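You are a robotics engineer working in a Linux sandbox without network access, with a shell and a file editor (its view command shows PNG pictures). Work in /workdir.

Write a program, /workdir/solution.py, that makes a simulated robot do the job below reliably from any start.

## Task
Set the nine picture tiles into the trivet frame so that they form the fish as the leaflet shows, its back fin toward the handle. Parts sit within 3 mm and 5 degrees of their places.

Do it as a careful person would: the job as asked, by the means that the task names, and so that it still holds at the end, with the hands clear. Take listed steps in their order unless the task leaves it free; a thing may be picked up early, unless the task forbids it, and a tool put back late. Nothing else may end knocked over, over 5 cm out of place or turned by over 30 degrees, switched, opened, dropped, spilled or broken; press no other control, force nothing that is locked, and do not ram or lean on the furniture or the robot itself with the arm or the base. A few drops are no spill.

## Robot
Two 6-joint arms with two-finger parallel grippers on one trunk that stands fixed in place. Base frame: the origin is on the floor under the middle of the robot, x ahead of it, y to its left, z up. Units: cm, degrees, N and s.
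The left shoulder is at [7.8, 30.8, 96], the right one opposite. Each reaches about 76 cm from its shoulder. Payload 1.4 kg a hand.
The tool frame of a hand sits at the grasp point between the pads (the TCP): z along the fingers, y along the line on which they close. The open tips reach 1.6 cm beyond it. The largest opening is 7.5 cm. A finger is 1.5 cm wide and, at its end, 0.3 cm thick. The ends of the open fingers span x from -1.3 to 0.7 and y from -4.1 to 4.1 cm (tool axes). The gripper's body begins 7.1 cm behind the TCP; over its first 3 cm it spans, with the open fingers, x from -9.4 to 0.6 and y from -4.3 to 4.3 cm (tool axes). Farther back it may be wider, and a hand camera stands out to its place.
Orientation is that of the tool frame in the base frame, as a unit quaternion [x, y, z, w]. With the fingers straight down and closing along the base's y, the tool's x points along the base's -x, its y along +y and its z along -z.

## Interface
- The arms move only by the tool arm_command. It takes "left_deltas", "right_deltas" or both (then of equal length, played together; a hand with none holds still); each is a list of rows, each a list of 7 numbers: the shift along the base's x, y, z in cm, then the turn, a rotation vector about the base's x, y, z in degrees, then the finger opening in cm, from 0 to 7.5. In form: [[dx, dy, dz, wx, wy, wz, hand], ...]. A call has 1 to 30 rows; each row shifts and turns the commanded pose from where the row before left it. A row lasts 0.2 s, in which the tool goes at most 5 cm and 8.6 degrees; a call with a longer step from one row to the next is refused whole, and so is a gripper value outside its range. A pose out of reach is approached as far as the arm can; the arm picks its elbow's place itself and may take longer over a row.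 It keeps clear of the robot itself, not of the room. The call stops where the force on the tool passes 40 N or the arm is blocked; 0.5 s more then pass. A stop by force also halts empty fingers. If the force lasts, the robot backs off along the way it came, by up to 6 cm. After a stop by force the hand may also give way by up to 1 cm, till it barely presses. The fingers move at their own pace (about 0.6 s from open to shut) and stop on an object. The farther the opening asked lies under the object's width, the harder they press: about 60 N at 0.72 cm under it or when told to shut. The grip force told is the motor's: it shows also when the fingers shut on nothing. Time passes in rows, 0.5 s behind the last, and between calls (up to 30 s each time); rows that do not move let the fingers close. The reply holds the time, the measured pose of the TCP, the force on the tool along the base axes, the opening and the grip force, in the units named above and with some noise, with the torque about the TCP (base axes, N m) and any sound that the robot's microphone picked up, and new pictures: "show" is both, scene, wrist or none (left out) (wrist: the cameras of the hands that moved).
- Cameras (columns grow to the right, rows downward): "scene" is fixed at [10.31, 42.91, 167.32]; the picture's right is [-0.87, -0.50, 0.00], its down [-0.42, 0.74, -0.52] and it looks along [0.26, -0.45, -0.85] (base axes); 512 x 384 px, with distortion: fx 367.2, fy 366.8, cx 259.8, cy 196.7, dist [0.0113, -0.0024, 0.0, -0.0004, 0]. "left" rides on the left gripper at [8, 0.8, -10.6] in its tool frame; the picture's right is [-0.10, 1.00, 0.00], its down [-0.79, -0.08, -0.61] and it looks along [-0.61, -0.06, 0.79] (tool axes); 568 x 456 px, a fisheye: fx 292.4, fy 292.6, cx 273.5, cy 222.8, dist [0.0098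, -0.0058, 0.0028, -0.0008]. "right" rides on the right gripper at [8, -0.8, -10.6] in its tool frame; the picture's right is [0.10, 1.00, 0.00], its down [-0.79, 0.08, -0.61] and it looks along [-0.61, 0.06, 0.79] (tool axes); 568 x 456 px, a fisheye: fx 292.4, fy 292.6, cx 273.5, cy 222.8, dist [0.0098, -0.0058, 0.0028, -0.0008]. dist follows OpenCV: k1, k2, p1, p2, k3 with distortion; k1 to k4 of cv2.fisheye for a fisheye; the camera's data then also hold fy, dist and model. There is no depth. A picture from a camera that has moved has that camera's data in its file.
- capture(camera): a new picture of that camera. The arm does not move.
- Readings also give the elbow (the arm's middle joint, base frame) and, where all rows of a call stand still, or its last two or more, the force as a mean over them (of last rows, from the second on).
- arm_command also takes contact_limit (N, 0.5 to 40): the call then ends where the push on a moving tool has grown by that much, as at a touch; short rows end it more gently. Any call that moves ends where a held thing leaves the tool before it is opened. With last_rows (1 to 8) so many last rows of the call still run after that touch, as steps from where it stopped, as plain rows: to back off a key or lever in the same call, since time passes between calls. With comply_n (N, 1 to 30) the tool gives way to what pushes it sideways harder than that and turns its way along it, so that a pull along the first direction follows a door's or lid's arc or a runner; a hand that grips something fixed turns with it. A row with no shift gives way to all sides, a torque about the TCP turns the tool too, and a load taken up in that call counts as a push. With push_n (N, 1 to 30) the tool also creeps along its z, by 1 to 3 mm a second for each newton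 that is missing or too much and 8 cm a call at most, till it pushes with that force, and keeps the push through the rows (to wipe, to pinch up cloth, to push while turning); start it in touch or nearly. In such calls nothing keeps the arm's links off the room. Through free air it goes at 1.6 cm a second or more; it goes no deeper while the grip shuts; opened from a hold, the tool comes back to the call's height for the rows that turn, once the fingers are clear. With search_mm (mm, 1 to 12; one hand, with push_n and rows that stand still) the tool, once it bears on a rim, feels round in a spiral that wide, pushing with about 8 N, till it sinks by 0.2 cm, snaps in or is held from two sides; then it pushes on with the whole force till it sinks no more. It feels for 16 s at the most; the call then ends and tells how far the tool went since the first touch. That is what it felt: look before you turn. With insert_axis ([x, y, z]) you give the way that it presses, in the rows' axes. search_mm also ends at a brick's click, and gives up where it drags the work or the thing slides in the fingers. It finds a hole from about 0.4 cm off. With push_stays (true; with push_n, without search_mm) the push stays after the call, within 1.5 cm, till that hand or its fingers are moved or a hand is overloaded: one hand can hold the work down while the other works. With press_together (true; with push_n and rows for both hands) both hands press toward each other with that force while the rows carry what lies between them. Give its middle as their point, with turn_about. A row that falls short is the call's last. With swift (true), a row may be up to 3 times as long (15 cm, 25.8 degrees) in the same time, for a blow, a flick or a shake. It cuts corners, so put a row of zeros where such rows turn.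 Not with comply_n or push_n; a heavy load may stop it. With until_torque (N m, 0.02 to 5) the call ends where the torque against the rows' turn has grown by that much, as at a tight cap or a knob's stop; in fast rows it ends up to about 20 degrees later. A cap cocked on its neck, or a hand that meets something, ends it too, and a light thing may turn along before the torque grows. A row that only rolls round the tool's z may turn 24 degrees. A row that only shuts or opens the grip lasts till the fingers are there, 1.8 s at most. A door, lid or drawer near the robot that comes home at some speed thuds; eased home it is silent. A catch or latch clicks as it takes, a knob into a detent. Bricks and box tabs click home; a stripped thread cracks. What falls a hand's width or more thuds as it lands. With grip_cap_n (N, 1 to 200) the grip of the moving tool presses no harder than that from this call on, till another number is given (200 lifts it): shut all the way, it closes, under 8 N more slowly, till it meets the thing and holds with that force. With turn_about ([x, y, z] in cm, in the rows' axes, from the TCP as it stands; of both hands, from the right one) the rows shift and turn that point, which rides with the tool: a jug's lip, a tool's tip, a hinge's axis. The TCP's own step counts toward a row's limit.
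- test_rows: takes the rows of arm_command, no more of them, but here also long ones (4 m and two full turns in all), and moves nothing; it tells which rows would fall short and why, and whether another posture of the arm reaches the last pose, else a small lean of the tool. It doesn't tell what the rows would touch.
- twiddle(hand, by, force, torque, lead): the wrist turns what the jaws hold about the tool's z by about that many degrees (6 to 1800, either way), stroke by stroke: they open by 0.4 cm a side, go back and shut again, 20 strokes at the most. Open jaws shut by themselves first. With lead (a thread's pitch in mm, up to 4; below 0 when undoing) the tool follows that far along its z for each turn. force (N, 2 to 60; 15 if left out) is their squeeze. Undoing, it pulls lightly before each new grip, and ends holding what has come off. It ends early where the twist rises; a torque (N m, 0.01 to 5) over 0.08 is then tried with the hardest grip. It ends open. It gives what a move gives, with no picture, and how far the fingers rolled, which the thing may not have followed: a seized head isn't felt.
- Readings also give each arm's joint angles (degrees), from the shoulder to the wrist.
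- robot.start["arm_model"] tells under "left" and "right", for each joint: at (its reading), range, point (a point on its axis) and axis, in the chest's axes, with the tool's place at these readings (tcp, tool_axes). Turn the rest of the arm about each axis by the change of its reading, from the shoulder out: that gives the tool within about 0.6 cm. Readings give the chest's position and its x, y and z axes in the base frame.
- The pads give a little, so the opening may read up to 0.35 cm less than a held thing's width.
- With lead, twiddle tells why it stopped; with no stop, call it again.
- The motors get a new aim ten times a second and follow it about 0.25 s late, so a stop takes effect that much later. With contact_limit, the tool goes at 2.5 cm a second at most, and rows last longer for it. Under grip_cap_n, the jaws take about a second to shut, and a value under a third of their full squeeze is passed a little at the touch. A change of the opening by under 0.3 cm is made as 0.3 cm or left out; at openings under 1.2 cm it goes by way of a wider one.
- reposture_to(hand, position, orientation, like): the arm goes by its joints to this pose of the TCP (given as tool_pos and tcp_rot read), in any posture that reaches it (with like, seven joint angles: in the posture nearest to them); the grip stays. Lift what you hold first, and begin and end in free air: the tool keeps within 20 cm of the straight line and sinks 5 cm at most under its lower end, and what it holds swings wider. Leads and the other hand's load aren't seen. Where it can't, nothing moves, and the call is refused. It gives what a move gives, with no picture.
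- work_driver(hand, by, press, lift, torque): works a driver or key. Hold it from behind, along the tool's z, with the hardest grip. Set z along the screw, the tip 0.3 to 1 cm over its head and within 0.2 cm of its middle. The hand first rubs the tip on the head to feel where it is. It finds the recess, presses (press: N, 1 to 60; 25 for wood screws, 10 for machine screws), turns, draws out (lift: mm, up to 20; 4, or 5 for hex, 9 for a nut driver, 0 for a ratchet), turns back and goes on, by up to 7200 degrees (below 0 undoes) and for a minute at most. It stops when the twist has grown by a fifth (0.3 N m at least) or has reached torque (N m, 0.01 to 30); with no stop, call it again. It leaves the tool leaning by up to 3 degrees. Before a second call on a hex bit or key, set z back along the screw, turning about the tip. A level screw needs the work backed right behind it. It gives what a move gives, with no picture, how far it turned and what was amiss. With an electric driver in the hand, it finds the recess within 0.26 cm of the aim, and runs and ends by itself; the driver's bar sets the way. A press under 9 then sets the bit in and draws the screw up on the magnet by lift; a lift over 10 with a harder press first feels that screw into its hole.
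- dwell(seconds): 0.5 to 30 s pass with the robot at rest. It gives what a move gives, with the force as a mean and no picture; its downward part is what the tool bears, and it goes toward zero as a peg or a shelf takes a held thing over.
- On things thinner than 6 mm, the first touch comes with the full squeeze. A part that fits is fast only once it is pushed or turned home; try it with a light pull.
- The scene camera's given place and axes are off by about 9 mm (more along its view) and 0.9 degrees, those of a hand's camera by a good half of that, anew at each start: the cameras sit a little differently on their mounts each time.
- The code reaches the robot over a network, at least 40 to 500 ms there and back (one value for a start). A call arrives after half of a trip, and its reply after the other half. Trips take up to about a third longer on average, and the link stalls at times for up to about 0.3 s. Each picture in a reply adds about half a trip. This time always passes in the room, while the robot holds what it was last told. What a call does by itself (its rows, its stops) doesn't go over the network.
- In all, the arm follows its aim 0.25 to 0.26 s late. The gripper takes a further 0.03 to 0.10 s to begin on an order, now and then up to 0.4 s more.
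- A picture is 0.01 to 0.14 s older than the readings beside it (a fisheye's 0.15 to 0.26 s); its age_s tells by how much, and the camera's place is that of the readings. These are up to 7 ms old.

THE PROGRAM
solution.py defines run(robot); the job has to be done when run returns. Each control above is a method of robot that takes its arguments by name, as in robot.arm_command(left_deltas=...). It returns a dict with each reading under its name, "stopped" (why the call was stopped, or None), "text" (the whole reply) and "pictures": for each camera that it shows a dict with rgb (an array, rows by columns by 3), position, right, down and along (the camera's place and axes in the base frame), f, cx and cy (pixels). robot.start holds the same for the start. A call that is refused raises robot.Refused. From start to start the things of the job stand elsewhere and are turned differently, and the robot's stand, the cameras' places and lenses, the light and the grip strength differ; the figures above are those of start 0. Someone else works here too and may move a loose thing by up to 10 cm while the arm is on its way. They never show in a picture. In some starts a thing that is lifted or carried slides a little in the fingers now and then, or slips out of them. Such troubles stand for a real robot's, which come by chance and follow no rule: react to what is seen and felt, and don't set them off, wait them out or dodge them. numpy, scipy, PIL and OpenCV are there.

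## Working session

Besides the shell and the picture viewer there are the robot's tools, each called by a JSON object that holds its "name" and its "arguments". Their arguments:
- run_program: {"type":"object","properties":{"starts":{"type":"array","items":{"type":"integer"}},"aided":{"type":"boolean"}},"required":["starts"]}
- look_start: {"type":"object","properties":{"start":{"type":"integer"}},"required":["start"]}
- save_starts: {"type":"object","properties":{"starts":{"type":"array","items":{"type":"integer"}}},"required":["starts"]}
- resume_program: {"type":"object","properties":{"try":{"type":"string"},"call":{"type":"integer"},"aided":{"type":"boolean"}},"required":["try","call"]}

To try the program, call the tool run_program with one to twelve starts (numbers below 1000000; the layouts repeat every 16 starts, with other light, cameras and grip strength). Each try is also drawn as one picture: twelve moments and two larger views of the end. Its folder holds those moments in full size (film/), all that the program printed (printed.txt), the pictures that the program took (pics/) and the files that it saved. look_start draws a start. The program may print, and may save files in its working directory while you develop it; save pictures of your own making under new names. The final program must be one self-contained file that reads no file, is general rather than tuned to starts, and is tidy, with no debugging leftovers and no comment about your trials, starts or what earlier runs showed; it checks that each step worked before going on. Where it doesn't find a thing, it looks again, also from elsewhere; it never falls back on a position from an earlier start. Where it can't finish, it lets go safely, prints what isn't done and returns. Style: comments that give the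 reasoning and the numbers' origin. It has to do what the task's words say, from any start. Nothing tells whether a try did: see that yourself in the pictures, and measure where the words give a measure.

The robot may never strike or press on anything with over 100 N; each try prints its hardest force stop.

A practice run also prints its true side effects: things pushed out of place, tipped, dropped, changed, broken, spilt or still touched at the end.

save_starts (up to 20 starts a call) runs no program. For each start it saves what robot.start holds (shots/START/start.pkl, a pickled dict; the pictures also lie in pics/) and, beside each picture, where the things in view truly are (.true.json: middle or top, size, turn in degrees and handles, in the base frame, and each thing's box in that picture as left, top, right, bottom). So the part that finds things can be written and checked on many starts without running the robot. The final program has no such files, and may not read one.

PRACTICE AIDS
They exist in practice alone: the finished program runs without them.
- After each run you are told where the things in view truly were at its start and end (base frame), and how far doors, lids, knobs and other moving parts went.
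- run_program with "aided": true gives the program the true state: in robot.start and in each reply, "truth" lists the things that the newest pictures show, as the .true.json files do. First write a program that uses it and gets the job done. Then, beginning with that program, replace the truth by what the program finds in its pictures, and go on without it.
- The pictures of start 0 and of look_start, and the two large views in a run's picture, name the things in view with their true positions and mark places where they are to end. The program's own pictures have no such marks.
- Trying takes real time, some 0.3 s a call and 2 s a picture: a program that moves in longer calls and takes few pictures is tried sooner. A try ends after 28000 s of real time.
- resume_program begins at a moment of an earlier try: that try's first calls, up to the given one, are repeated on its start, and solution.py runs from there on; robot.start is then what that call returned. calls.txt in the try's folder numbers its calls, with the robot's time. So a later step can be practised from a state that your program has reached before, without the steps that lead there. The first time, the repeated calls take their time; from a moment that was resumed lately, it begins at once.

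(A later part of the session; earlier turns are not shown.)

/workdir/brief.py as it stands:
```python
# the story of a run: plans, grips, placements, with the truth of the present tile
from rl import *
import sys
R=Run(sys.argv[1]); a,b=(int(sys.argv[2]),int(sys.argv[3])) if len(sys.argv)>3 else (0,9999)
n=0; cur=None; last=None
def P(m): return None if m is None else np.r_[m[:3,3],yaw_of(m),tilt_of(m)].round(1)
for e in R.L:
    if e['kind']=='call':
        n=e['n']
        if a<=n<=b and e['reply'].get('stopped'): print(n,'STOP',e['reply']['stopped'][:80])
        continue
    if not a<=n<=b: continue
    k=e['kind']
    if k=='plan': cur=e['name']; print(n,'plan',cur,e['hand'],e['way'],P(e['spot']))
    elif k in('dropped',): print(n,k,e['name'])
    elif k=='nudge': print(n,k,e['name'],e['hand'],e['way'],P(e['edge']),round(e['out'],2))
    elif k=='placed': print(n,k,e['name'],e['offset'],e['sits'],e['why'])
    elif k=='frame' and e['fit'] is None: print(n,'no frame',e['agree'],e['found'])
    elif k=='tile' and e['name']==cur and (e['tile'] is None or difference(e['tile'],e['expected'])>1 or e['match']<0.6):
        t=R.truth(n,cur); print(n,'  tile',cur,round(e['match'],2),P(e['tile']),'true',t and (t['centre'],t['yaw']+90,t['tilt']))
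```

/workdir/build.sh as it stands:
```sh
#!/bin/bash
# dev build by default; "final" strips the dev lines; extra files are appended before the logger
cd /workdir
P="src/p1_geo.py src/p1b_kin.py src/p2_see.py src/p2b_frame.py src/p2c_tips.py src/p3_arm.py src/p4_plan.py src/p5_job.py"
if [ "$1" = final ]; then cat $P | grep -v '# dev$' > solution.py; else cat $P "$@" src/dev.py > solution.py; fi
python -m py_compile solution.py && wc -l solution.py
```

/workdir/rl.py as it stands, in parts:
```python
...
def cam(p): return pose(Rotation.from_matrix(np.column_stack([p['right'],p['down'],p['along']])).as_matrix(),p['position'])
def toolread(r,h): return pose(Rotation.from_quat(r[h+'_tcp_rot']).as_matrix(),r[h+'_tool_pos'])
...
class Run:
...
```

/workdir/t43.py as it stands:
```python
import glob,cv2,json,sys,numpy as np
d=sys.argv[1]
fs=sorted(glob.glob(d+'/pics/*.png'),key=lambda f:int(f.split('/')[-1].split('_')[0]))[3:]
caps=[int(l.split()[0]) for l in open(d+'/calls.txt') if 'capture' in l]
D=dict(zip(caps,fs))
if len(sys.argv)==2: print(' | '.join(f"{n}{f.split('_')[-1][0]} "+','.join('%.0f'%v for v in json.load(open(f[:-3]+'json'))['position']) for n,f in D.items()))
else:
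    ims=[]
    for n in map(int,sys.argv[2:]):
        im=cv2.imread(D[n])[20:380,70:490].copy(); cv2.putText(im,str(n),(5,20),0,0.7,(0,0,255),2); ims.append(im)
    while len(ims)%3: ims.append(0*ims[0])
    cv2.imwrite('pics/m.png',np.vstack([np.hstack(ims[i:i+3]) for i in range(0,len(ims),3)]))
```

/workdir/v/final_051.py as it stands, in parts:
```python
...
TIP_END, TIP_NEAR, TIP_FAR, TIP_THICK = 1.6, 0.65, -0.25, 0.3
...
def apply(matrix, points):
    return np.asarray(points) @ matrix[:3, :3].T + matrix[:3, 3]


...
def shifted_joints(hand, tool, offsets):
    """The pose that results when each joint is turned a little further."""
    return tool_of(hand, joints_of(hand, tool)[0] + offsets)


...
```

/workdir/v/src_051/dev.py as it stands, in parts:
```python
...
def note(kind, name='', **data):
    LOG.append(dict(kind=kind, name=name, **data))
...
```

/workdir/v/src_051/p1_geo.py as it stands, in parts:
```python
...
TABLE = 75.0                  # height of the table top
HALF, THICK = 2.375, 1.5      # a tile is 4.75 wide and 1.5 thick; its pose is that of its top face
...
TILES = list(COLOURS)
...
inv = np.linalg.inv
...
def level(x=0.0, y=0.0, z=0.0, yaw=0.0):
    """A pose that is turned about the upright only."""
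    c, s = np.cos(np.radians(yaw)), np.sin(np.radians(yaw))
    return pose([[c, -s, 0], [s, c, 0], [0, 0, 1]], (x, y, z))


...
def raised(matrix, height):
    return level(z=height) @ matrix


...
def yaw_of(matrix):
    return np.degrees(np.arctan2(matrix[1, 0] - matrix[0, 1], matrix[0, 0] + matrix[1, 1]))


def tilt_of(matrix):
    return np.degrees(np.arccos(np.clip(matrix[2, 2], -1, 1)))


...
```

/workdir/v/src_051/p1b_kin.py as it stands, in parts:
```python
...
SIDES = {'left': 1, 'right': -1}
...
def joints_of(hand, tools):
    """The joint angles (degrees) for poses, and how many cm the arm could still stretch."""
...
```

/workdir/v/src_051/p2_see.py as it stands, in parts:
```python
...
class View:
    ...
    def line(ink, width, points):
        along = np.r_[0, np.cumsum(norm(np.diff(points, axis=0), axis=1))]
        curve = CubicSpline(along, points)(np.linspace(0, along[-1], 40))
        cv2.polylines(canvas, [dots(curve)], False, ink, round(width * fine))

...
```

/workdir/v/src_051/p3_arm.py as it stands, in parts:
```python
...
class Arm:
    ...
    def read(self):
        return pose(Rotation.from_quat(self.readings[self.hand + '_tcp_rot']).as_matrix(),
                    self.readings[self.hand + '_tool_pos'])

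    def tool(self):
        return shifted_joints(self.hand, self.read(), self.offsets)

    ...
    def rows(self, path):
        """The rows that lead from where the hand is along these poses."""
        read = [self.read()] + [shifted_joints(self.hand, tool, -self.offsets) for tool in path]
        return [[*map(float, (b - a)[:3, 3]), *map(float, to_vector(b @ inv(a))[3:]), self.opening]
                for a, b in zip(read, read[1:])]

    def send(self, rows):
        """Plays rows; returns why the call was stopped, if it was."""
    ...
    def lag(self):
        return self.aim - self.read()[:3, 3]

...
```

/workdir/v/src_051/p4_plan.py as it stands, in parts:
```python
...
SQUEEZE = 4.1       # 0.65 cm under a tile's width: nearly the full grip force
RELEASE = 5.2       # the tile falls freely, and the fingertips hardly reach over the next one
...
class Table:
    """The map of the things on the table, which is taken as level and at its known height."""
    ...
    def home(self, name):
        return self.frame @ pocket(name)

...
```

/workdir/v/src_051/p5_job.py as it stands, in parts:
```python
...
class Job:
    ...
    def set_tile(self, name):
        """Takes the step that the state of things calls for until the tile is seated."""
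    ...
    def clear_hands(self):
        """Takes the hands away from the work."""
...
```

View /workdir/pics/m.png

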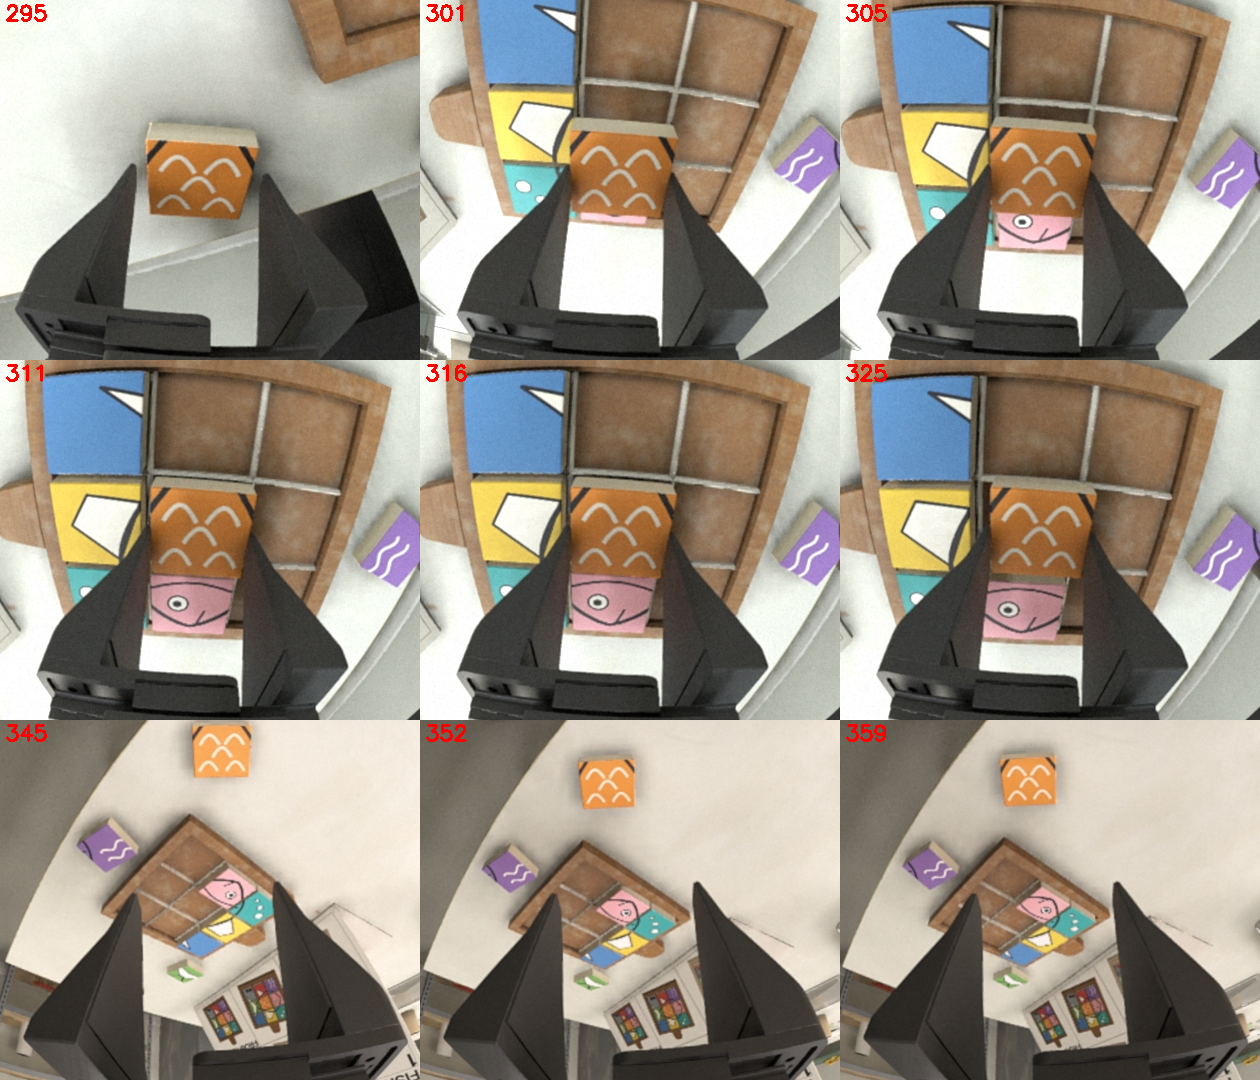

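```bash
cd /workdir && export OMP_NUM_THREADS=1 OPENBLAS_NUM_THREADS=1; cat > t58.py <<'E'
from rl import *
import sys
d=sys.argv[1]
fs=sorted(glob.glob(d+'/pics/*.png'),key=lambda f:int(f.split('/')[-1].split('_')[0]))[3:]
caps=[int(l.split()[0]) for l in open(d+'/calls.txt') if 'capture' in l]
R=Run('runs/052_start802'); s=R.L[0]['reply']
M={h:inv(toolread(s,h))@cam(s['pictures'][h]) for h in SIDES}
print(R.offsets)
for n,f in zip(caps,fs):
    if int(sys.argv[2])<=n<=int(sys.argv[3]):
        h=f.split('_')[-1][:-4]; T=cam(json.load(open(f[:-3]+'json')))@inv(M[h]); j,sp=joints_of(h,T)
        print(n,h,T[:3,3],'lean %.0f'%(180-tilt_of(T)),j.round(0),'spare %.1f'%sp)
E
python t58.py runs/051_start802 280 530; python t43.py runs/051_start802 409 413 419 425 429 436 441 452 458 463 469 476
```

```text
{'left': array([ 3.7 , -0.36, -0.59,  0.19, -2.14,  5.34]), 'right': array([ 1.02, -0.97, -0.24, -5.67,  0.73,  3.16])}
286 right [34.71  5.15 81.36] lean 11 [53. 55. 61. 72.  9. 92.] spare 4.3
290 right [34.84  5.65 78.84] lean 12 [53. 59. 59. 70.  9. 92.] spare 4.0
295 right [35.13  5.4  77.23] lean 12 [53. 60. 61. 67.  9. 92.] spare 4.3
301 right [46.36 -8.92 81.83] lean 8 [29. 55. 59. 67.  8. 58.] spare 4.0
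305 right [46.47 -8.99 80.88] lean 7 [31. 63. 49. 75.  3. 56.] spare 2.4
311 right [46.48 -8.9  79.75] lean 9 [33. 68. 42. 79. -2. 54.] spare 1.6
316 right [46.61 -8.82 79.84] lean 9 [33. 69. 40. 80. -2. 54.] spare 1.3
325 right [47.06 -8.54 79.71] lean 10 [33. 75. 28. 87. -2. 55.] spare 0.4
345 left [34.49  5.39 93.08] lean 14 [-42.  20.  91.  55.   2.  -6.] spare 11.4
352 left [34.58  9.69 92.99] lean 14 [-37.  14.  99.  53.   1. -12.] spare 13.6
359 left [34.59  9.57 93.25] lean 14 [-37.  14.  98.  53.   1. -11.] spare 13.4
362 left [34.8   6.38 81.49] lean 2 [-47.  30. 106.  45.   2. -96.] spare 15.7
365 left [34.69  6.75 79.52] lean 2 [-47.  32. 108.  41.   2. -96.] spare 16.4
370 left [34.85  6.82 77.42] lean 3 [-47.  35. 109.  37.   2. -96.] spare 16.8
383 right [34.49  5.45 81.56] lean 3 [51. 55. 60. 61.  0.  4.] spare 4.2
386 right [34.52  6.09 79.31] lean 3 [52. 59. 59. 59.  0.  4.] spare 3.9
391 right [34.64  6.07 77.42] lean 3 [52. 61. 60. 57.  1.  3.] spare 4.1
397 right [46.47 -9.01 81.88] lean 6 [ 27.  55.  60.  62.  -5. -28.] spare 4.2
400 right [46.52 -8.91 80.96] lean 5 [ 27.  57.  58.  63.  -5. -29.] spare 3.8
405 right [46.57 -8.9  79.34] lean 4 [ 26.  59.  58.  62.  -4. -29.] spare 3.9
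409 right [46.49 -8.93 80.65] lean 4 [ 26.  59.  56.  65.  -4. -29.] spare 3.5
413 right [ 56.6  -23.08  81.06] lean 19 [  9.  54.  64.  45.  -9. -22.] spare 4.9
419 right [ 51.28 -22.58  90.5 ] lean 24 [ 11.  31.  82.  44.  -7. -14.] spare 8.9
425 right [ 50.44 -22.45  90.11] lean 23 [ 11.  30.  85.  43.  -6. -14.] spare 9.6
429 right [ 56.29 -23.72  80.39] lean 34 [ 0. 71. 34. 76. 34. 74.] spare 0.8
436 right [ 51.04 -23.74  91.29] lean 22 [  9.  31.  80.  48.  -7. -11.] spare 8.4
441 right [ 56.06 -23.63  80.21] lean 35 [ 0. 70. 38. 74. 35. 73.] spare 1.1
452 right [ 44.74 -23.77  90.67] lean 23 [ 10.  17. 103.  38.  -6. -13.] spare 14.8
458 right [ 51.63 -22.66  90.21] lean 23 [ 10.  32.  81.  44.  -7. -14.] spare 8.6
463 right [ 55.73 -23.69  79.62] lean 34 [ 1. 70. 37. 75. 34. 75.] spare 1.1
469 right [ 57.02 -23.88  78.41] lean 33 [ 0. 71. 39. 70. 33. 73.] spare 1.2
476 right [ 57.36 -23.88  76.93] lean 33 [ 0. 74. 36. 70. 33. 74.] spare 0.9
488 right [ 52.77 -23.26  81.31] lean 8 [ 14.  59.  55.  74.  -0. 102.] spare 3.4
492 right [ 53.93 -22.86  79.01] lean 6 [ 14.  62.  53.  71.  -1. 101.] spare 3.1
496 right [ 53.68 -22.84  76.97] lean 7 [ 14.  64.  55.  68.  -1. 101.] spare 3.3
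503 right [ 46.18 -14.12  81.44] lean 7 [27. 55. 63. 70. -1. 61.] spare 4.6
508 right [ 46.12 -14.09  80.74] lean 7 [27. 55. 65. 67. -0. 61.] spare 5.0
516 right [ 46.05 -14.2   79.52] lean 7 [27. 55. 66. 65. -0. 60.] spare 5.3
520 right [ 46.06 -14.19  81.08] lean 7 [27. 55. 64. 68. -0. 60.] spare 5.0
523 right [33.31 -9.27 81.91] lean 6 [ 34.  33.  99.  52.  -5. -53.] spare 13.7
527 right [33.08 -8.66 78.9 ] lean 6 [ 35.  36. 102.  46.  -5. -54.] spare 14.5
```

View /workdir/pics/m.png

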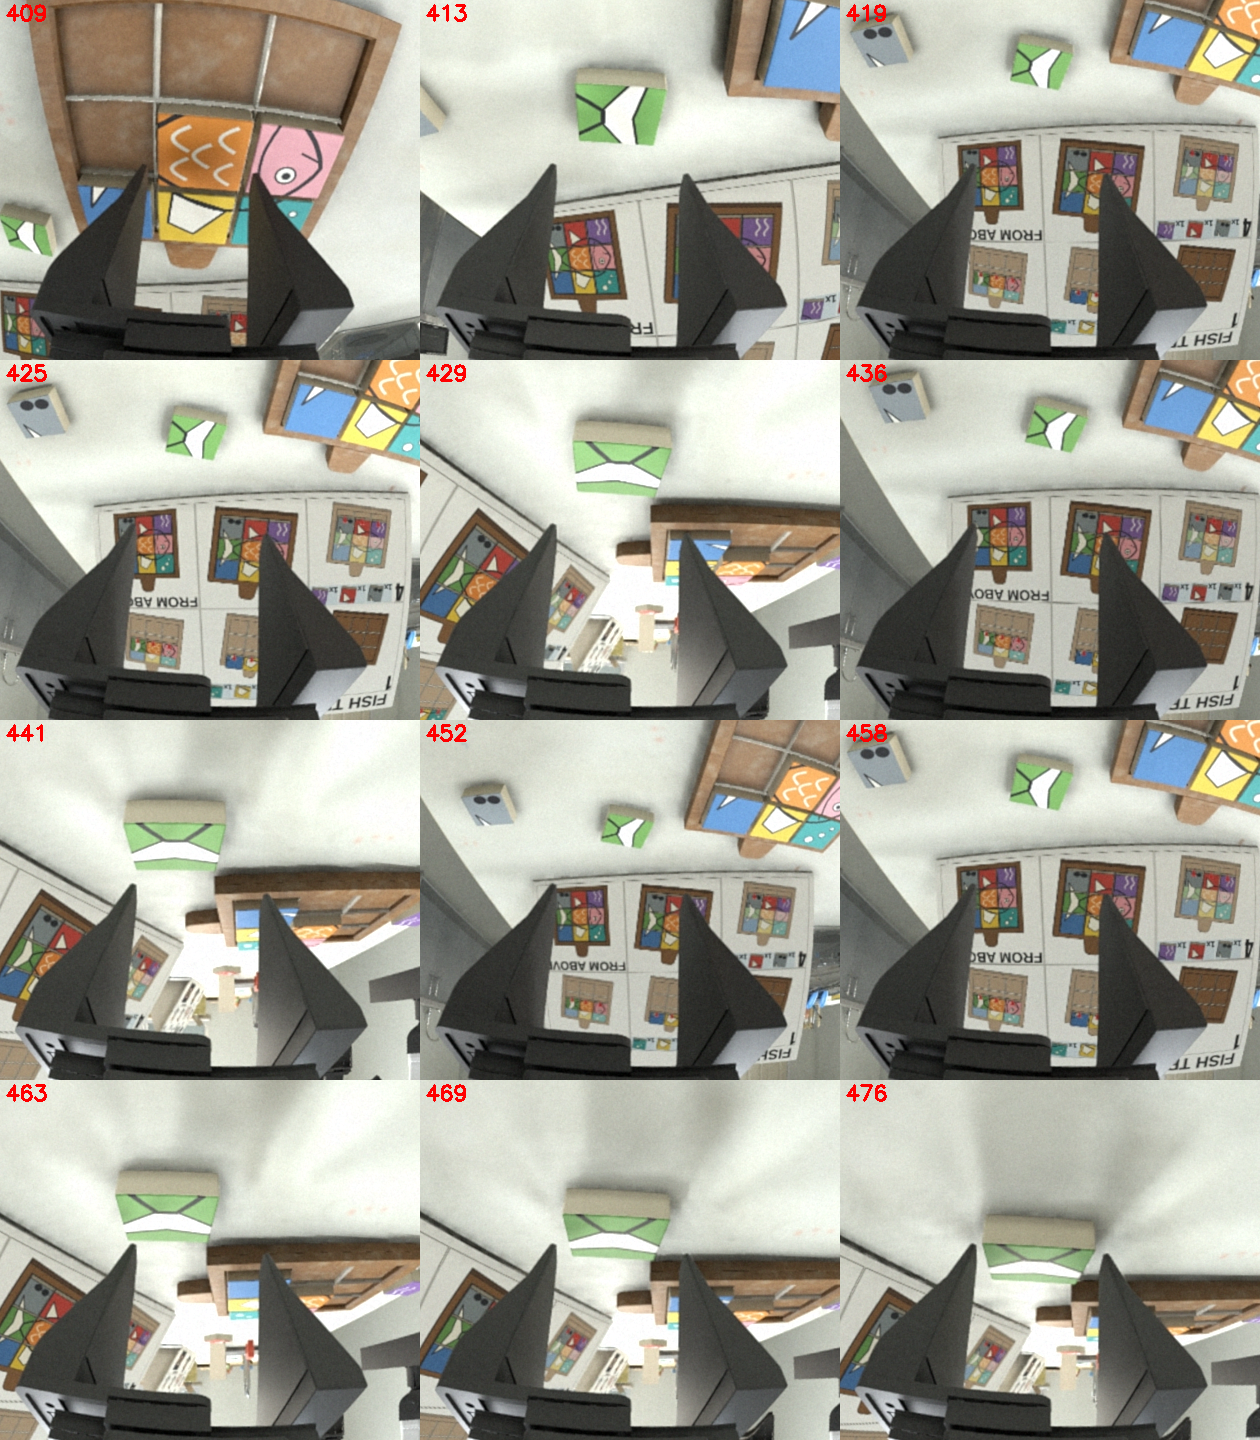

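```bash
cd /workdir && cat > src/x_resume.py <<'E'


# dev: goes on from a moment of an earlier try, with the map of a logged run on the same start
_real_run = run
def run(robot):
    L = pickle.load(open('/workdir/runs/052_start802/log.pkl', 'rb'))
    class R0: start = L[0]['reply']; Refused = robot.Refused
    job = Job(R0)
    job.readings.update({k: v for k, v in robot.start.items() if k != 'pictures'})
    cal = next(e for e in L if e['kind'] == 'calibrated'); tab = next(e for e in L if e['kind'] == 'table')
    note('calibrated', offsets=cal['offsets'], mounts=cal['mounts'], frame=cal['frame'])
    for a in job.arms:
        a.robot = robot; a.offsets = cal['offsets'][a.hand]; a.mount = cal['mounts'][a.hand]; a.aim = a.read()[:3, 3]
    frame = next(e for e in L if e['kind'] == 'frame' and e['fit'] is not None)['fit']
    job.table = T = Table(level(*frame[:2, 3], TABLE, yaw_of(frame)), tab['leaflet']); T.spots = tab['spots']
    for e in L:
        if e['kind'] == 'search': T.loose[e['name']] = level(*e['tile'][:2, 3], TABLE + THICK, yaw_of(e['tile']))
    name = CASE
    for n in TILES[:TILES.index(name)]: T.seated.append(n); del T.loose[n]
    arm = job.working = job.arms[1]
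    if name == 'orange':
        del T.loose[name]; job.carrier = arm; arm.opening = SQUEEZE; job.held = inv(arm.tool()) @ raised(T.home(name), 1.0)
    else: arm.opening = RELEASE
    job.set_tile(name); job.clear_hands()
E
(echo "CASE = 'green'") > src/x_case.py && ./build.sh src/x_case.py src/x_resume.py
```

```text
1741 solution.py
```

{"name": "resume_program", "arguments": {"try": "051_start802", "call": 409, "aided": true}}

```text
start 802: the program ran to its end; ended at 603 s after 52 calls; force stops 0; side effects: none; picture: runs/053_start802/film.png
truly, at the start (base frame, cm): teal picture tile middle [36.4, -32.8, 75.7], turned -48.0 degrees; yellow picture tile middle [65.5, 15.7, 75.7], turned -31.0 degrees; blue picture tile middle [51.2, 10.5, 75.7], turned -151.0 degrees; pink picture tile middle [44.9, -23.4, 75.7], turned 65.0 degrees; orange picture tile middle [40.5, 15.9, 75.7], turned 45.0 degrees; green picture tile middle [56.6, -23.0, 75.7], turned 79.0 degrees; purple picture tile middle [32.1, -7.3, 75.7], turned 159.0 degrees; red picture tile middle [56.2, 31.1, 75.7], turned 50.0 degrees; grey picture tile middle [53.6, -37.9, 75.7], turned -87.0 degrees; mould yoke middle [41.5, 47.0, 77.3], turned 0.0 degrees; mould yoke middle [48.0, 47.0, 77.3], turned 0.0 degrees; clamp bar middle [34.0, 65.0, 75.8], turned -90.0 degrees; plaster mould half middle [57.1, 47.0, 80.2], turned 90.0 degrees
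truly, at the end (base frame, cm): teal picture tile middle [51.2, -2.8, 76.7], turned -90.0 degrees; yellow picture tile middle [51.3, -8.0, 76.7], turned -90.0 degrees; blue picture tile middle [51.2, -13.2, 76.7], turned -90.0 degrees; pink picture tile middle [46.0, -2.8, 76.7], turned -90.0 degrees; orange picture tile middle [46.0, -8.0, 76.7], turned -90.0 degrees; green picture tile middle [46.1, -13.2, 76.7], turned -90.0 degrees; purple picture tile middle [32.5, -7.4, 75.7], turned 163.0 degrees; red picture tile middle [56.2, 31.1, 75.7], turned 50.0 degrees; grey picture tile middle [53.6, -37.9, 75.7], turned -87.0 degrees; mould yoke middle [41.5, 47.0, 77.3], turned 0.0 degrees; clamp bar middle [34.0, 65.0, 75.8], turned -90.0 degrees; mould yoke middle [48.0, 47.0, 77.3], turned 0.0 degrees; plaster mould half middle [57.1, 47.0, 80.2], turned 90.0 degrees
truly, parts that move: spares box back clip turns from 0 (shut) to 120 (open) degrees: 0 at the start, 0 to 0 on the way, 0 at the end
```

```bash
cd /workdir && export OMP_NUM_THREADS=1 OPENBLAS_NUM_THREADS=1; python brief.py runs/053_start802; cat > solution.py <<'E'
def run(robot):
    print(robot.start['text'][:1100])
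    for k in ('right_tool_pos', 'right_ft_force', 'right_joint angles'): print(k, robot.start.get(k))
    r = robot.dwell(seconds=1.0)
    for k in ('right_tool_pos', 'right_ft_force', 'right_joint angles'): print(k, r.get(k))
E
```

```text
0 plan green right (180, 20, 0.0) [ 53.6 -21.5  76.5 180.    0. ]
20 plan green right (90, 0, 0.0) None
51 placed green [ 0.08 -0.09  0.14 -0.75 -1.88 -1.  ] True [ 0.24  0.15 16.26]
```

{"name": "resume_program", "arguments": {"try": "051_start802", "call": 448}}

```text
start 802: the program ran to its end; ended at 619 s after 1 calls; force stops 0; side effects: none; picture: runs/054_start802/film.png
truly, at the start (base frame, cm): teal picture tile middle [36.4, -32.8, 75.7], turned -48.0 degrees; yellow picture tile middle [65.5, 15.7, 75.7], turned -31.0 degrees; blue picture tile middle [51.2, 10.5, 75.7], turned -151.0 degrees; pink picture tile middle [44.9, -23.4, 75.7], turned 65.0 degrees; orange picture tile middle [40.5, 15.9, 75.7], turned 45.0 degrees; green picture tile middle [56.6, -23.0, 75.7], turned 79.0 degrees; purple picture tile middle [32.1, -7.3, 75.7], turned 159.0 degrees; red picture tile middle [56.2, 31.1, 75.7], turned 50.0 degrees; grey picture tile middle [53.6, -37.9, 75.7], turned -87.0 degrees; mould yoke middle [41.5, 47.0, 77.3], turned 0.0 degrees; mould yoke middle [48.0, 47.0, 77.3], turned 0.0 degrees; clamp bar middle [34.0, 65.0, 75.8], turned -90.0 degrees; plaster mould half middle [57.1, 47.0, 80.2], turned 90.0 degrees
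truly, at the end (base frame, cm): teal picture tile middle [51.2, -2.8, 76.7], turned -90.0 degrees; yellow picture tile middle [51.3, -8.0, 76.7], turned -90.0 degrees; blue picture tile middle [51.2, -13.2, 76.7], turned -90.0 degrees; pink picture tile middle [46.0, -2.8, 76.7], turned -90.0 degrees; orange picture tile middle [46.0, -8.0, 76.7], turned -90.0 degrees; green picture tile middle [56.6, -23.0, 75.7], turned 79.0 degrees; purple picture tile middle [32.5, -7.4, 75.7], turned 163.0 degrees; red picture tile middle [56.2, 31.1, 75.7], turned 50.0 degrees; grey picture tile middle [53.6, -37.9, 75.7], turned -87.0 degrees; trivet frame middle [47.8, -8.0, 75.8], turned -90.0 degrees; leaflet middle [75.0, -14.1, 88.3], turned -77.0 degrees; mould yoke middle [41.5, 47.0, 77.3], turned 0.0 degrees; clamp bar middle [34.0, 65.0, 75.8], turned -90.0 degrees; mould yoke middle [48.0, 47.0, 77.3], turned 0.0 degrees; plaster mould half middle [57.1, 47.0, 80.2], turned 90.0 degrees
t: 617.1
left_tool_pos: [21.69, 46.73, 96.79]
left_tcp_rot: [-0.098, 0.995, 0.011, -0.015]
left_ft_force: [0.0, 0.8, -0.1]
left_wrist_torque: [-0.01, 0.03, -0.02]
left_opening: 6.32
left_grip_force: 0.1
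left_joint angles: [-40.1, -0.6, 0.0, 108.2, 73.0, 92.0, -28.8]
left_elbow: [7.29, 31.1, 122.41]
right_tool_pos: [50.86, -23.88, 88.19]
right_tcp_rot: [0.039, 0.984, -0.003, 0.176]
right_ft_force: [-3.4, -0.7, -0.5]
right_wrist_torque: [0.03, 0.0, 0.02]
right_opening: 6.29
right_grip_force: 0.1
right_joint angles: [8.0, 33.4, 0.0, 83.5, 43.1, 93.8, 11.9]
right_elbow: [22.39, -27.68, 118.01]
right joints allow a turn about the tool's z of: [110.0, -130.0]
chest position: [0.01, -0.0, 96.01]
chest axes: [[1.0, 0.0, 0.0], [0.0, 1.0, 0.0], [0.0, 0.0, 1.0]]
stops so far: 2
stopped in row 11 (right hand): the arm was blocked; the commanded pose is now the measured one
right_tool_pos [50.86, -23.88, 88.19]
right_ft_force [-3.4, -0.7, -0.5]
right_joint angles [8.0, 33.4, 0.0, 83.5, 43.1, 93.8, 11.9]
right_tool_pos [51.02, -23.85, 88.35]
right_ft_force [-3.2, -1.8, -1.1]
right_joint angles [8.0, 33.4, 0.0, 83.2, 43.0, 93.8, 11.9]
```

{"name": "resume_program", "arguments": {"try": "051_start802", "call": 331}}

```text
start 802: the program ran to its end; ended at 405 s after 1 calls; force stops 0; side effects: tv orange is still touched; picture: runs/055_start802/film.png
truly, at the start (base frame, cm): teal picture tile middle [36.4, -32.8, 75.7], turned -48.0 degrees; yellow picture tile middle [65.5, 15.7, 75.7], turned -31.0 degrees; blue picture tile middle [51.2, 10.5, 75.7], turned -151.0 degrees; pink picture tile middle [44.9, -23.4, 75.7], turned 65.0 degrees; orange picture tile middle [40.5, 15.9, 75.7], turned 45.0 degrees; green picture tile middle [56.6, -23.0, 75.7], turned 79.0 degrees; purple picture tile middle [32.1, -7.3, 75.7], turned 159.0 degrees; red picture tile middle [56.2, 31.1, 75.7], turned 50.0 degrees; grey picture tile middle [53.6,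 -37.9, 75.7], turned -87.0 degrees; mould yoke middle [41.5, 47.0, 77.3], turned 0.0 degrees; mould yoke middle [48.0, 47.0, 77.3], turned 0.0 degrees; clamp bar middle [34.0, 65.0, 75.8], turned -90.0 degrees; plaster mould half middle [57.1, 47.0, 80.2], turned 90.0 degrees
truly, at the end (base frame, cm): teal picture tile middle [51.2, -2.8, 76.7], turned -90.0 degrees; yellow picture tile middle [51.3, -8.0, 76.7], turned -90.0 degrees; blue picture tile middle [51.2, -13.2, 76.7], turned -90.0 degrees; pink picture tile middle [46.0, -2.8, 76.7], turned -90.0 degrees; orange picture tile middle [31.3, -2.5, 79.2], turned 178.0 degrees; green picture tile middle [56.6, -23.0, 75.7], turned 79.0 degrees; purple picture tile middle [32.5, -7.4, 75.7], turned 163.0 degrees; red picture tile middle [56.2, 31.1, 75.7], turned 50.0 degrees; grey picture tile middle [53.6, -37.9, 75.7], turned -87.0 degrees; trivet frame middle [47.8, -8.0, 75.8], turned -90.0 degrees; mould yoke middle [41.5, 47.0, 77.3], turned 0.0 degrees; clamp bar middle [34.0, 65.0, 75.8], turned -90.0 degrees; mould yoke middle [48.0, 47.0, 77.3], turned 0.0 degrees; plaster mould half middle [57.1, 47.0, 80.2], turned 90.0 degrees; leaflet middle [75.0, -14.1, 88.3], turned -77.0 degrees
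truly, parts that move: spares box back clip turns from 0 (shut) to 120 (open) degrees: 0 at the start, 0 to 0 on the way, 0 at the end
t: 403.9
left_tool_pos: [21.56, 46.68, 96.9]
left_tcp_rot: [-0.091, 0.996, 0.018, -0.013]
left_ft_force: [0.1, 0.8, -0.1]
left_wrist_torque: [-0.01, 0.03, -0.02]
left_opening: 6.32
left_grip_force: 0.1
left_joint angles: [-39.7, -1.5, 0.0, 108.8, 72.7, 92.5, -29.3]
left_elbow: [6.99, 30.8, 122.41]
right_tool_pos: [34.71, -1.78, 83.09]
right_tcp_rot: [0.043, 0.997, -0.017, -0.062]
right_ft_force: [-2.8, -2.1, -1.2]
right_wrist_torque: [0.08, -0.02, 0.0]
right_opening: 4.71
right_grip_force: 51.3
right_joint angles: [38.9, 48.6, 0.0, 71.4, 66.7, 86.8, 43.6]
right_elbow: [22.99, -16.28, 113.51]
right joints allow a turn about the tool's z of: [70.0, -170.0]
chest position: [0.01, -0.0, 96.01]
chest axes: [[1.0, 0.0, 0.0], [0.0, 1.0, 0.0], [0.0, 0.0, 1.0]]
stops so far: 1
stopped in row 12 (right hand): the arm was blocked; the commanded pose is now the measured one
right_tool_pos [34.71, -1.78, 83.09]
right_ft_force [-2.8, -2.1, -1.2]
right_joint angles [38.9, 48.6, 0.0, 71.4, 66.7, 86.8, 43.6]
right_tool_pos [34.79, -1.73, 83.21]
right_ft_force [-2.1, -3.2, -2.3]
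right_joint angles [38.9, 48.6, 0.0, 71.1, 66.9, 86.8, 43.7]
```

View /workdir/runs/055_start802/film.png

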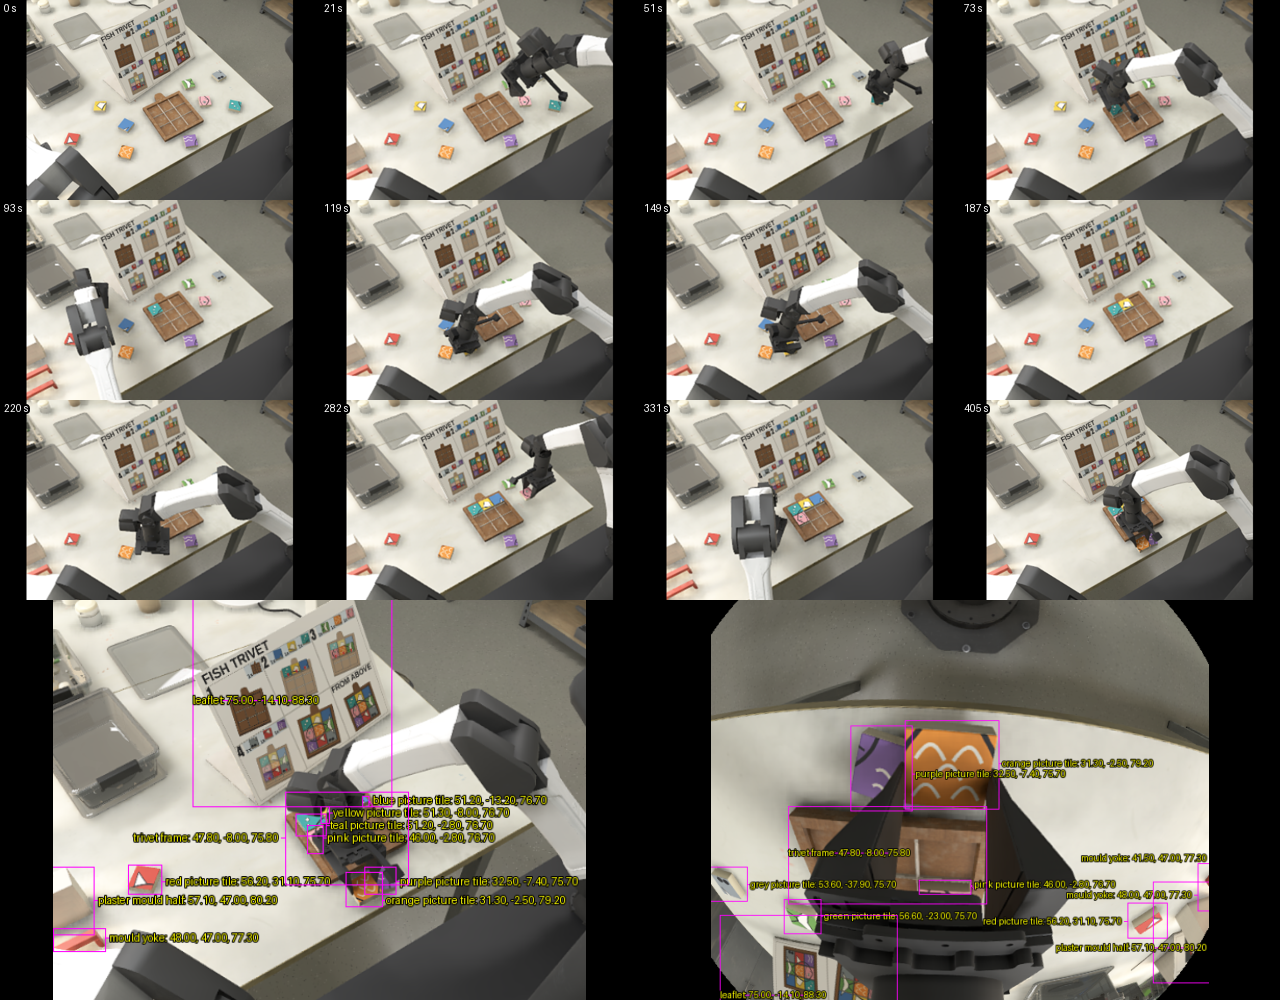

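```bash
cd /workdir && export OMP_NUM_THREADS=1 OPENBLAS_NUM_THREADS=1; cp v/final_051.py solution.py; python - <<'E'
from rl import *
R=Run('runs/052_start802')
for r in ({'right_tool_pos':[34.71,-1.78,83.09],'right_tcp_rot':[0.043,0.997,-0.017,-0.062]},{'right_tool_pos':[50.86,-23.88,88.19],'right_tcp_rot':[0.039,0.984,-0.003,0.176]}):
    T=toolread(r,'right'); print(joints_of('right',T)); U=shifted_joints('right',T,R.offsets['right']); print(U[:3,3],apply(U,(0,0,TIP_END)),U[:3,2])
print([e['leaflet'] for e in R.L if e['kind']=='table'])
import pickle
L=pickle.load(open('layouts.pkl','rb')); print(type(L)); print(L[2] if not isinstance(L,dict) else L.get(2))
E
grep -h "blocked\|in its way\|out of reach" runs/0[3-5]*/printed.txt | sed 's/Setting the [a-z]* tile: //' | cut -c1-80 | sed 's/row [0-9]*/row N/' | sort | uniq -c; grep -c "blocked\|in its way\|out of reach" runs/0[3-5]*/printed.txt | grep -v ":0"
```

```text
(array([ 38.89,  48.38,  71.71,  66.54,   3.23, -43.65]), np.float64(6.458958727579713))
[36.12  0.37 83.43] [36.05  0.46 81.84] [-0.04  0.06 -1.  ]
(array([  8.07,  33.34,  83.62,  43.13,  -3.9 , -11.93]), np.float64(9.29571842321917))
[ 53.27 -22.7   89.62] [ 53.99 -22.67  88.19] [ 0.45  0.02 -0.89]
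[array([[  0.97,  -0.23,   0.  ,  67.99],
       [  0.23,   0.97,   0.  , -13.76],
       [  0.  ,   0.  ,   1.  ,  75.  ],
       [  0.  ,   0.  ,   0.  ,   1.  ]])]
<class 'list'>
{'frame': [47.8, -8.0, 75.8], 'tiles': {'teal': {'name': 'teal picture tile', 'centre': [36.4, -32.8, 75.7], 'size': [4.8, 4.8, 1.5], 'yaw': -48.0, 'tilt': 0, 'foot_top_z': [75.0, 76.5]}, 'yellow': {'name': 'yellow picture tile', 'centre': [65.5, 15.7, 75.7], 'size': [4.8, 4.8, 1.5], 'yaw': -31.0, 'tilt': 0, 'foot_top_z': [75.0, 76.5]}, 'blue': {'name': 'blue picture tile', 'centre': [51.2, 10.5, 75.7], 'size': [4.8, 4.8, 1.5], 'yaw': -151.0, 'tilt': 0, 'foot_top_z': [75.0, 76.5]}, 'pink': {'name': 'pink picture tile', 'centre': [44.9, -23.4, 75.7], 'size': [4.8, 4.8, 1.5], 'yaw': 65.0, 'tilt': 0, 'foot_top_z': [75.0, 76.5]}, 'orange': {'name': 'orange picture tile', 'centre': [40.5, 15.9, 75.7], 'size': [4.8, 4.8, 1.5], 'yaw': 45.0, 'tilt': 0, 'foot_top_z': [75.0, 76.5]}, 'green': {'name': 'green picture tile', 'centre': [56.6, -23.0, 75.7], 'size': [4.8, 4.8, 1.5], 'yaw': 79.0, 'tilt': 0, 'foot_top_z': [75.0, 76.5]}, 'purple': {'name': 'purple picture tile', 'centre': [32.1, -7.3, 75.7], 'size': [4.8, 4.8, 1.5], 'yaw': 159.0, 'tilt': 0, 'foot_top_z': [75.0, 76.5]}, 'red': {'name': 'red picture tile', 'centre': [56.2, 31.1, 75.7], 'size': [4.8, 4.8, 1.5], 'yaw': 50.0, 'tilt': 0, 'foot_top_z': [75.0, 76.5]}, 'grey': {'name': 'grey picture tile', 'centre': [53.6, -37.9, 75.7], 'size': [4.8, 4.8, 1.5], 'yaw': -87.0, 'tilt': 0, 'foot_top_z': [75.0, 76.5]}}, 'leaflet': array([[  0.97,  -0.25,   0.  ,  68.21],
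       [  0.25,   0.97,   0.  , -13.88],
       [  0.  ,   0.  ,   1.  ,  75.  ],
       [  0.  ,   0.  ,   0.  ,   1.  ]]), 'spots': array([[ 65.53,  26.71,  76.5 ],
       [ 65.53,  24.71,  76.5 ],
       [ 65.53,  22.71,  76.5 ],
       ...,
       [ 35.53, -35.29,  76.5 ],
       [ 35.53, -37.29,  76.5 ],
       [ 35.53, -39.29,  76.5 ]], shape=(480, 3)), 'seen': array([[ 1.  , -0.04,  0.  , 48.03],
       [ 0.04,  1.  ,  0.  , -6.79],
       [ 0.  ,  0.  ,  1.  , 75.  ],
       [ 0.  ,  0.  ,  0.  ,  1.  ]]), 'offsets': {'left': array([ 3.96, -0.45, -0.64,  0.91, -2.36,  5.06]), 'right': array([ 1.19, -1.02, -0.15, -5.91,  0.97,  3.4 ])}}
      1 0.7 40 90 0.6 the right hand was stopped: out of reach
      1 left hand out of reach, approached as far as the arm can: row N (row 2: the arm 
      2 stopped in row N (right hand): the arm was blocked; the commanded pose is now t
      1 the left hand was stopped: out of reach.
      5 the left hand was stopped: something is in its way.
      1 the left hand was stopped: stopped in row N (left hand): the arm was blocked; th
      1 the right hand was stopped: out of reach.
     18 the right hand was stopped: something is in its way.
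      2 the right hand was stopped: stopped in row N (right hand): the arm was blocked;
runs/039_start49/printed.txt:1
runs/041_start716/printed.txt:1
runs/043_start716/printed.txt:1
runs/046_start8/printed.txt:1
runs/046_start9/printed.txt:8
runs/047_start9/printed.txt:1
runs/049_start3/printed.txt:4
runs/050_start3/printed.txt:1
runs/051_start802/printed.txt:12
runs/054_start802/printed.txt:1
runs/055_start802/printed.txt:1
```

```bash
cd /workdir && cat > src/x_probe.py <<'E'


def run(robot):
    L = pickle.load(open('/workdir/runs/052_start802/log.pkl', 'rb'))
    class R0: start = L[0]['reply']; Refused = robot.Refused
    job = Job(R0)
    job.readings.update({k: v for k, v in robot.start.items() if k != 'pictures'})
    cal = next(e for e in L if e['kind'] == 'calibrated')
    for a in job.arms:
        a.robot = robot; a.offsets = cal['offsets'][a.hand]; a.mount = cal['mounts'][a.hand]; a.aim = a.read()[:3, 3]
    arm = job.arms[1]; arm.opening = SQUEEZE
    np.set_printoptions(precision=1, suppress=True)
    print(robot.start['text'].split('stops so far')[-1][-300:])
    def show(tag):
        r = robot.capture(camera='right'); job.readings.update(r)
        t = next((t for t in r['truth'] if 'orange' in t['name']), None)
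        print(tag, 'tip', apply(arm.tool(), (0, 0, TIP_END)), 'true-tip', np.array(t['centre']) - apply(arm.tool(), (0, 0, TIP_END)), 'tilt', t['tilt'], 'lag', arm.lag(), 'j', joints_of('right', arm.read())[0], r['right_ft_force'])
    show('now'); robot.dwell(seconds=2.0); show('2s')
    for d in ((0, 0, 4), (0, -6, 0), (5, 0, 0), (-5, 0, 0), (0, 6, 0), (0, 0, -3)):
        print(arm.send(arm.rows(arm.line(arm.tool(), level(*d) @ arm.tool())))); robot.dwell(seconds=0.5); show(d)
E
./build.sh src/x_probe.py
```

```text
1736 solution.py
```

{"name": "resume_program", "arguments": {"try": "051_start802", "call": 331, "aided": true}}

```text
start 802: the program ran to its end; ended at 404 s after 1 calls; force stops 0; side effects: tv orange is still touched; picture: runs/056_start802/film.png
truly, at the start (base frame, cm): teal picture tile middle [36.4, -32.8, 75.7], turned -48.0 degrees; yellow picture tile middle [65.5, 15.7, 75.7], turned -31.0 degrees; blue picture tile middle [51.2, 10.5, 75.7], turned -151.0 degrees; pink picture tile middle [44.9, -23.4, 75.7], turned 65.0 degrees; orange picture tile middle [40.5, 15.9, 75.7], turned 45.0 degrees; green picture tile middle [56.6, -23.0, 75.7], turned 79.0 degrees; purple picture tile middle [32.1, -7.3, 75.7], turned 159.0 degrees; red picture tile middle [56.2, 31.1, 75.7], turned 50.0 degrees; grey picture tile middle [53.6, -37.9, 75.7], turned -87.0 degrees; mould yoke middle [41.5, 47.0, 77.3], turned 0.0 degrees; mould yoke middle [48.0, 47.0, 77.3], turned 0.0 degrees; clamp bar middle [34.0, 65.0, 75.8], turned -90.0 degrees; plaster mould half middle [57.1, 47.0, 80.2], turned 90.0 degrees
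truly, at the end (base frame, cm): teal picture tile middle [51.2, -2.8, 76.7], turned -90.0 degrees; yellow picture tile middle [51.3, -8.0, 76.7], turned -90.0 degrees; blue picture tile middle [51.2, -13.2, 76.7], turned -90.0 degrees; pink picture tile middle [46.0, -2.8, 76.7], turned -90.0 degrees; orange picture tile middle [27.9, -5.5, 77.4], turned 177.0 degrees; green picture tile middle [56.6, -23.0, 75.7], turned 79.0 degrees; purple picture tile middle [32.5, -7.4, 75.7], turned 163.0 degrees; red picture tile middle [56.2, 31.1, 75.7], turned 50.0 degrees; grey picture tile middle [53.6, -37.9, 75.7], turned -87.0 degrees; trivet frame middle [47.8, -8.0, 75.8], turned -90.0 degrees; mould yoke middle [41.5, 47.0, 77.3], turned 0.0 degrees; clamp bar middle [34.0, 65.0, 75.8], turned -90.0 degrees; mould yoke middle [48.0, 47.0, 77.3], turned 0.0 degrees; plaster mould half middle [57.1, 47.0, 80.2], turned 90.0 degrees
: 1
stopped in row 12 (right hand): the arm was blocked; the commanded pose is now the measured one
e 1734, in run
    try: _run(Spy(robot))
         ~~~~^^^^^^^^^^^^
  File "solution.py", line 1712, in run
    show('now'); robot.dwell(seconds=2.0); show('2s')
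    ~~~~^^^^^^^
  File "solution.py", line 1711, in show
    print(tag, 'tip', apply(arm.tool(), (0, 0, TIP_END)), 'true-tip', np.array(t['centre']) - apply(arm.tool(), (0, 0, TIP_END)), 'tilt', t['tilt'], 'lag', arm.lag(), 'j', joints_of('right', arm.read())[0], r['right_ft_force'])
                                                                                                                                                                                                               ~^^^^^^^^^^^^^^^^^^
KeyError: 'right_ft_force'
```

{"name": "resume_program", "arguments": {"try": "051_start802", "call": 325, "aided": true}}

```text
start 802: the program ran to its end; ended at 395 s after 1 calls; force stops 0; side effects: tv orange is still touched; picture: runs/057_start802/film.png
truly, at the start (base frame, cm): teal picture tile middle [36.4, -32.8, 75.7], turned -48.0 degrees; yellow picture tile middle [65.5, 15.7, 75.7], turned -31.0 degrees; blue picture tile middle [51.2, 10.5, 75.7], turned -151.0 degrees; pink picture tile middle [44.9, -23.4, 75.7], turned 65.0 degrees; orange picture tile middle [40.5, 15.9, 75.7], turned 45.0 degrees; green picture tile middle [56.6, -23.0, 75.7], turned 79.0 degrees; purple picture tile middle [32.1, -7.3, 75.7], turned 159.0 degrees; red picture tile middle [56.2, 31.1, 75.7], turned 50.0 degrees; grey picture tile middle [53.6, -37.9, 75.7], turned -87.0 degrees; mould yoke middle [41.5, 47.0, 77.3], turned 0.0 degrees; mould yoke middle [48.0, 47.0, 77.3], turned 0.0 degrees; clamp bar middle [34.0, 65.0, 75.8], turned -90.0 degrees; plaster mould half middle [57.1, 47.0, 80.2], turned 90.0 degrees
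truly, at the end (base frame, cm): teal picture tile middle [51.2, -2.9, 76.7], turned -90.0 degrees; yellow picture tile middle [51.3, -8.0, 76.7], turned -90.0 degrees; blue picture tile middle [51.2, -13.2, 76.7], turned -90.0 degrees; pink picture tile middle [46.0, -2.8, 76.7], turned -90.0 degrees; orange picture tile middle [45.4, -8.4, 77.3], turned -90.0 degrees; green picture tile middle [56.6, -23.0, 75.7], turned 79.0 degrees; purple picture tile middle [32.1, -7.3, 75.7], turned 159.0 degrees; red picture tile middle [56.2, 31.1, 75.7], turned 50.0 degrees; grey picture tile middle [53.6, -37.9, 75.7], turned -87.0 degrees; trivet frame middle [47.8, -8.0, 75.8], turned -90.0 degrees; mould yoke middle [41.5, 47.0, 77.3], turned 0.0 degrees; leaflet middle [75.0, -14.1, 88.3], turned -77.0 degrees; clamp bar middle [34.0, 65.0, 75.8], turned -90.0 degrees; mould yoke middle [48.0, 47.0, 77.3], turned 0.0 degrees; plaster mould half middle [57.1, 47.0, 80.2], turned 90.0 degrees
truly, parts that move: spares box back clip turns from 0 (shut) to 120 (open) degrees: 0 at the start, 0 to 0 on the way, 0 at the end
taken
e 1734, in run
    try: _run(Spy(robot))
         ~~~~^^^^^^^^^^^^
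  File "solution.py", line 1712, in run
    show('now'); robot.dwell(seconds=2.0); show('2s')
    ~~~~^^^^^^^
  File "solution.py", line 1711, in show
    print(tag, 'tip', apply(arm.tool(), (0, 0, TIP_END)), 'true-tip', np.array(t['centre']) - apply(arm.tool(), (0, 0, TIP_END)), 'tilt', t['tilt'], 'lag', arm.lag(), 'j', joints_of('right', arm.read())[0], r['right_ft_force'])
                                                                                                                                                                                                               ~^^^^^^^^^^^^^^^^^^
KeyError: 'right_ft_force'
```

```bash
cd /workdir && sed -i "s/, r\['right_ft_force'\])/, job.readings.get('right_ft_force'))/; s/robot.dwell(seconds=\([0-9.]*\))/job.readings.update(robot.dwell(seconds=\1))/g; s/show('now'); /show('now'); [(job.readings.update(robot.dwell(seconds=0.5)), show('+1')) for _ in range(3)]; /" src/x_probe.py && sed -i "s/    print(robot.start\['text'\].split('stops so far')\[-1\]\[-300:\])/    print(robot.start['text'].split('stops so far')[-1][-300:]); job.readings.update({} if 'right_tool_pos' in robot.start else robot.dwell(seconds=0.5)); arm.aim = arm.read()[:3, 3]/" src/x_probe.py && tail -12 src/x_probe.py && ./build.sh src/x_probe.py
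```

```text
    for a in job.arms:
        a.robot = robot; a.offsets = cal['offsets'][a.hand]; a.mount = cal['mounts'][a.hand]; a.aim = a.read()[:3, 3]
    arm = job.arms[1]; arm.opening = SQUEEZE
    np.set_printoptions(precision=1, suppress=True)
    print(robot.start['text'].split('stops so far')[-1][-300:]); job.readings.update({} if 'right_tool_pos' in robot.start else robot.dwell(seconds=0.5)); arm.aim = arm.read()[:3, 3]
    def show(tag):
        r = robot.capture(camera='right'); job.readings.update(r)
        t = next((t for t in r['truth'] if 'orange' in t['name']), None)
        print(tag, 'tip', apply(arm.tool(), (0, 0, TIP_END)), 'true-tip', np.array(t['centre']) - apply(arm.tool(), (0, 0, TIP_END)), 'tilt', t['tilt'], 'lag', arm.lag(), 'j', joints_of('right', arm.read())[0], job.readings.get('right_ft_force'))
    show('now'); [(job.readings.update(robot.dwell(seconds=0.5)), show('+1')) for _ in range(3)]; job.readings.update(robot.dwell(seconds=2.0)); show('2s')
    for d in ((0, 0, 4), (0, -6, 0), (5, 0, 0), (-5, 0, 0), (0, 6, 0), (0, 0, -3)):
        print(arm.send(arm.rows(arm.line(arm.tool(), level(*d) @ arm.tool())))); job.readings.update(robot.dwell(seconds=0.5)); show(d)
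1736 solution.py
```

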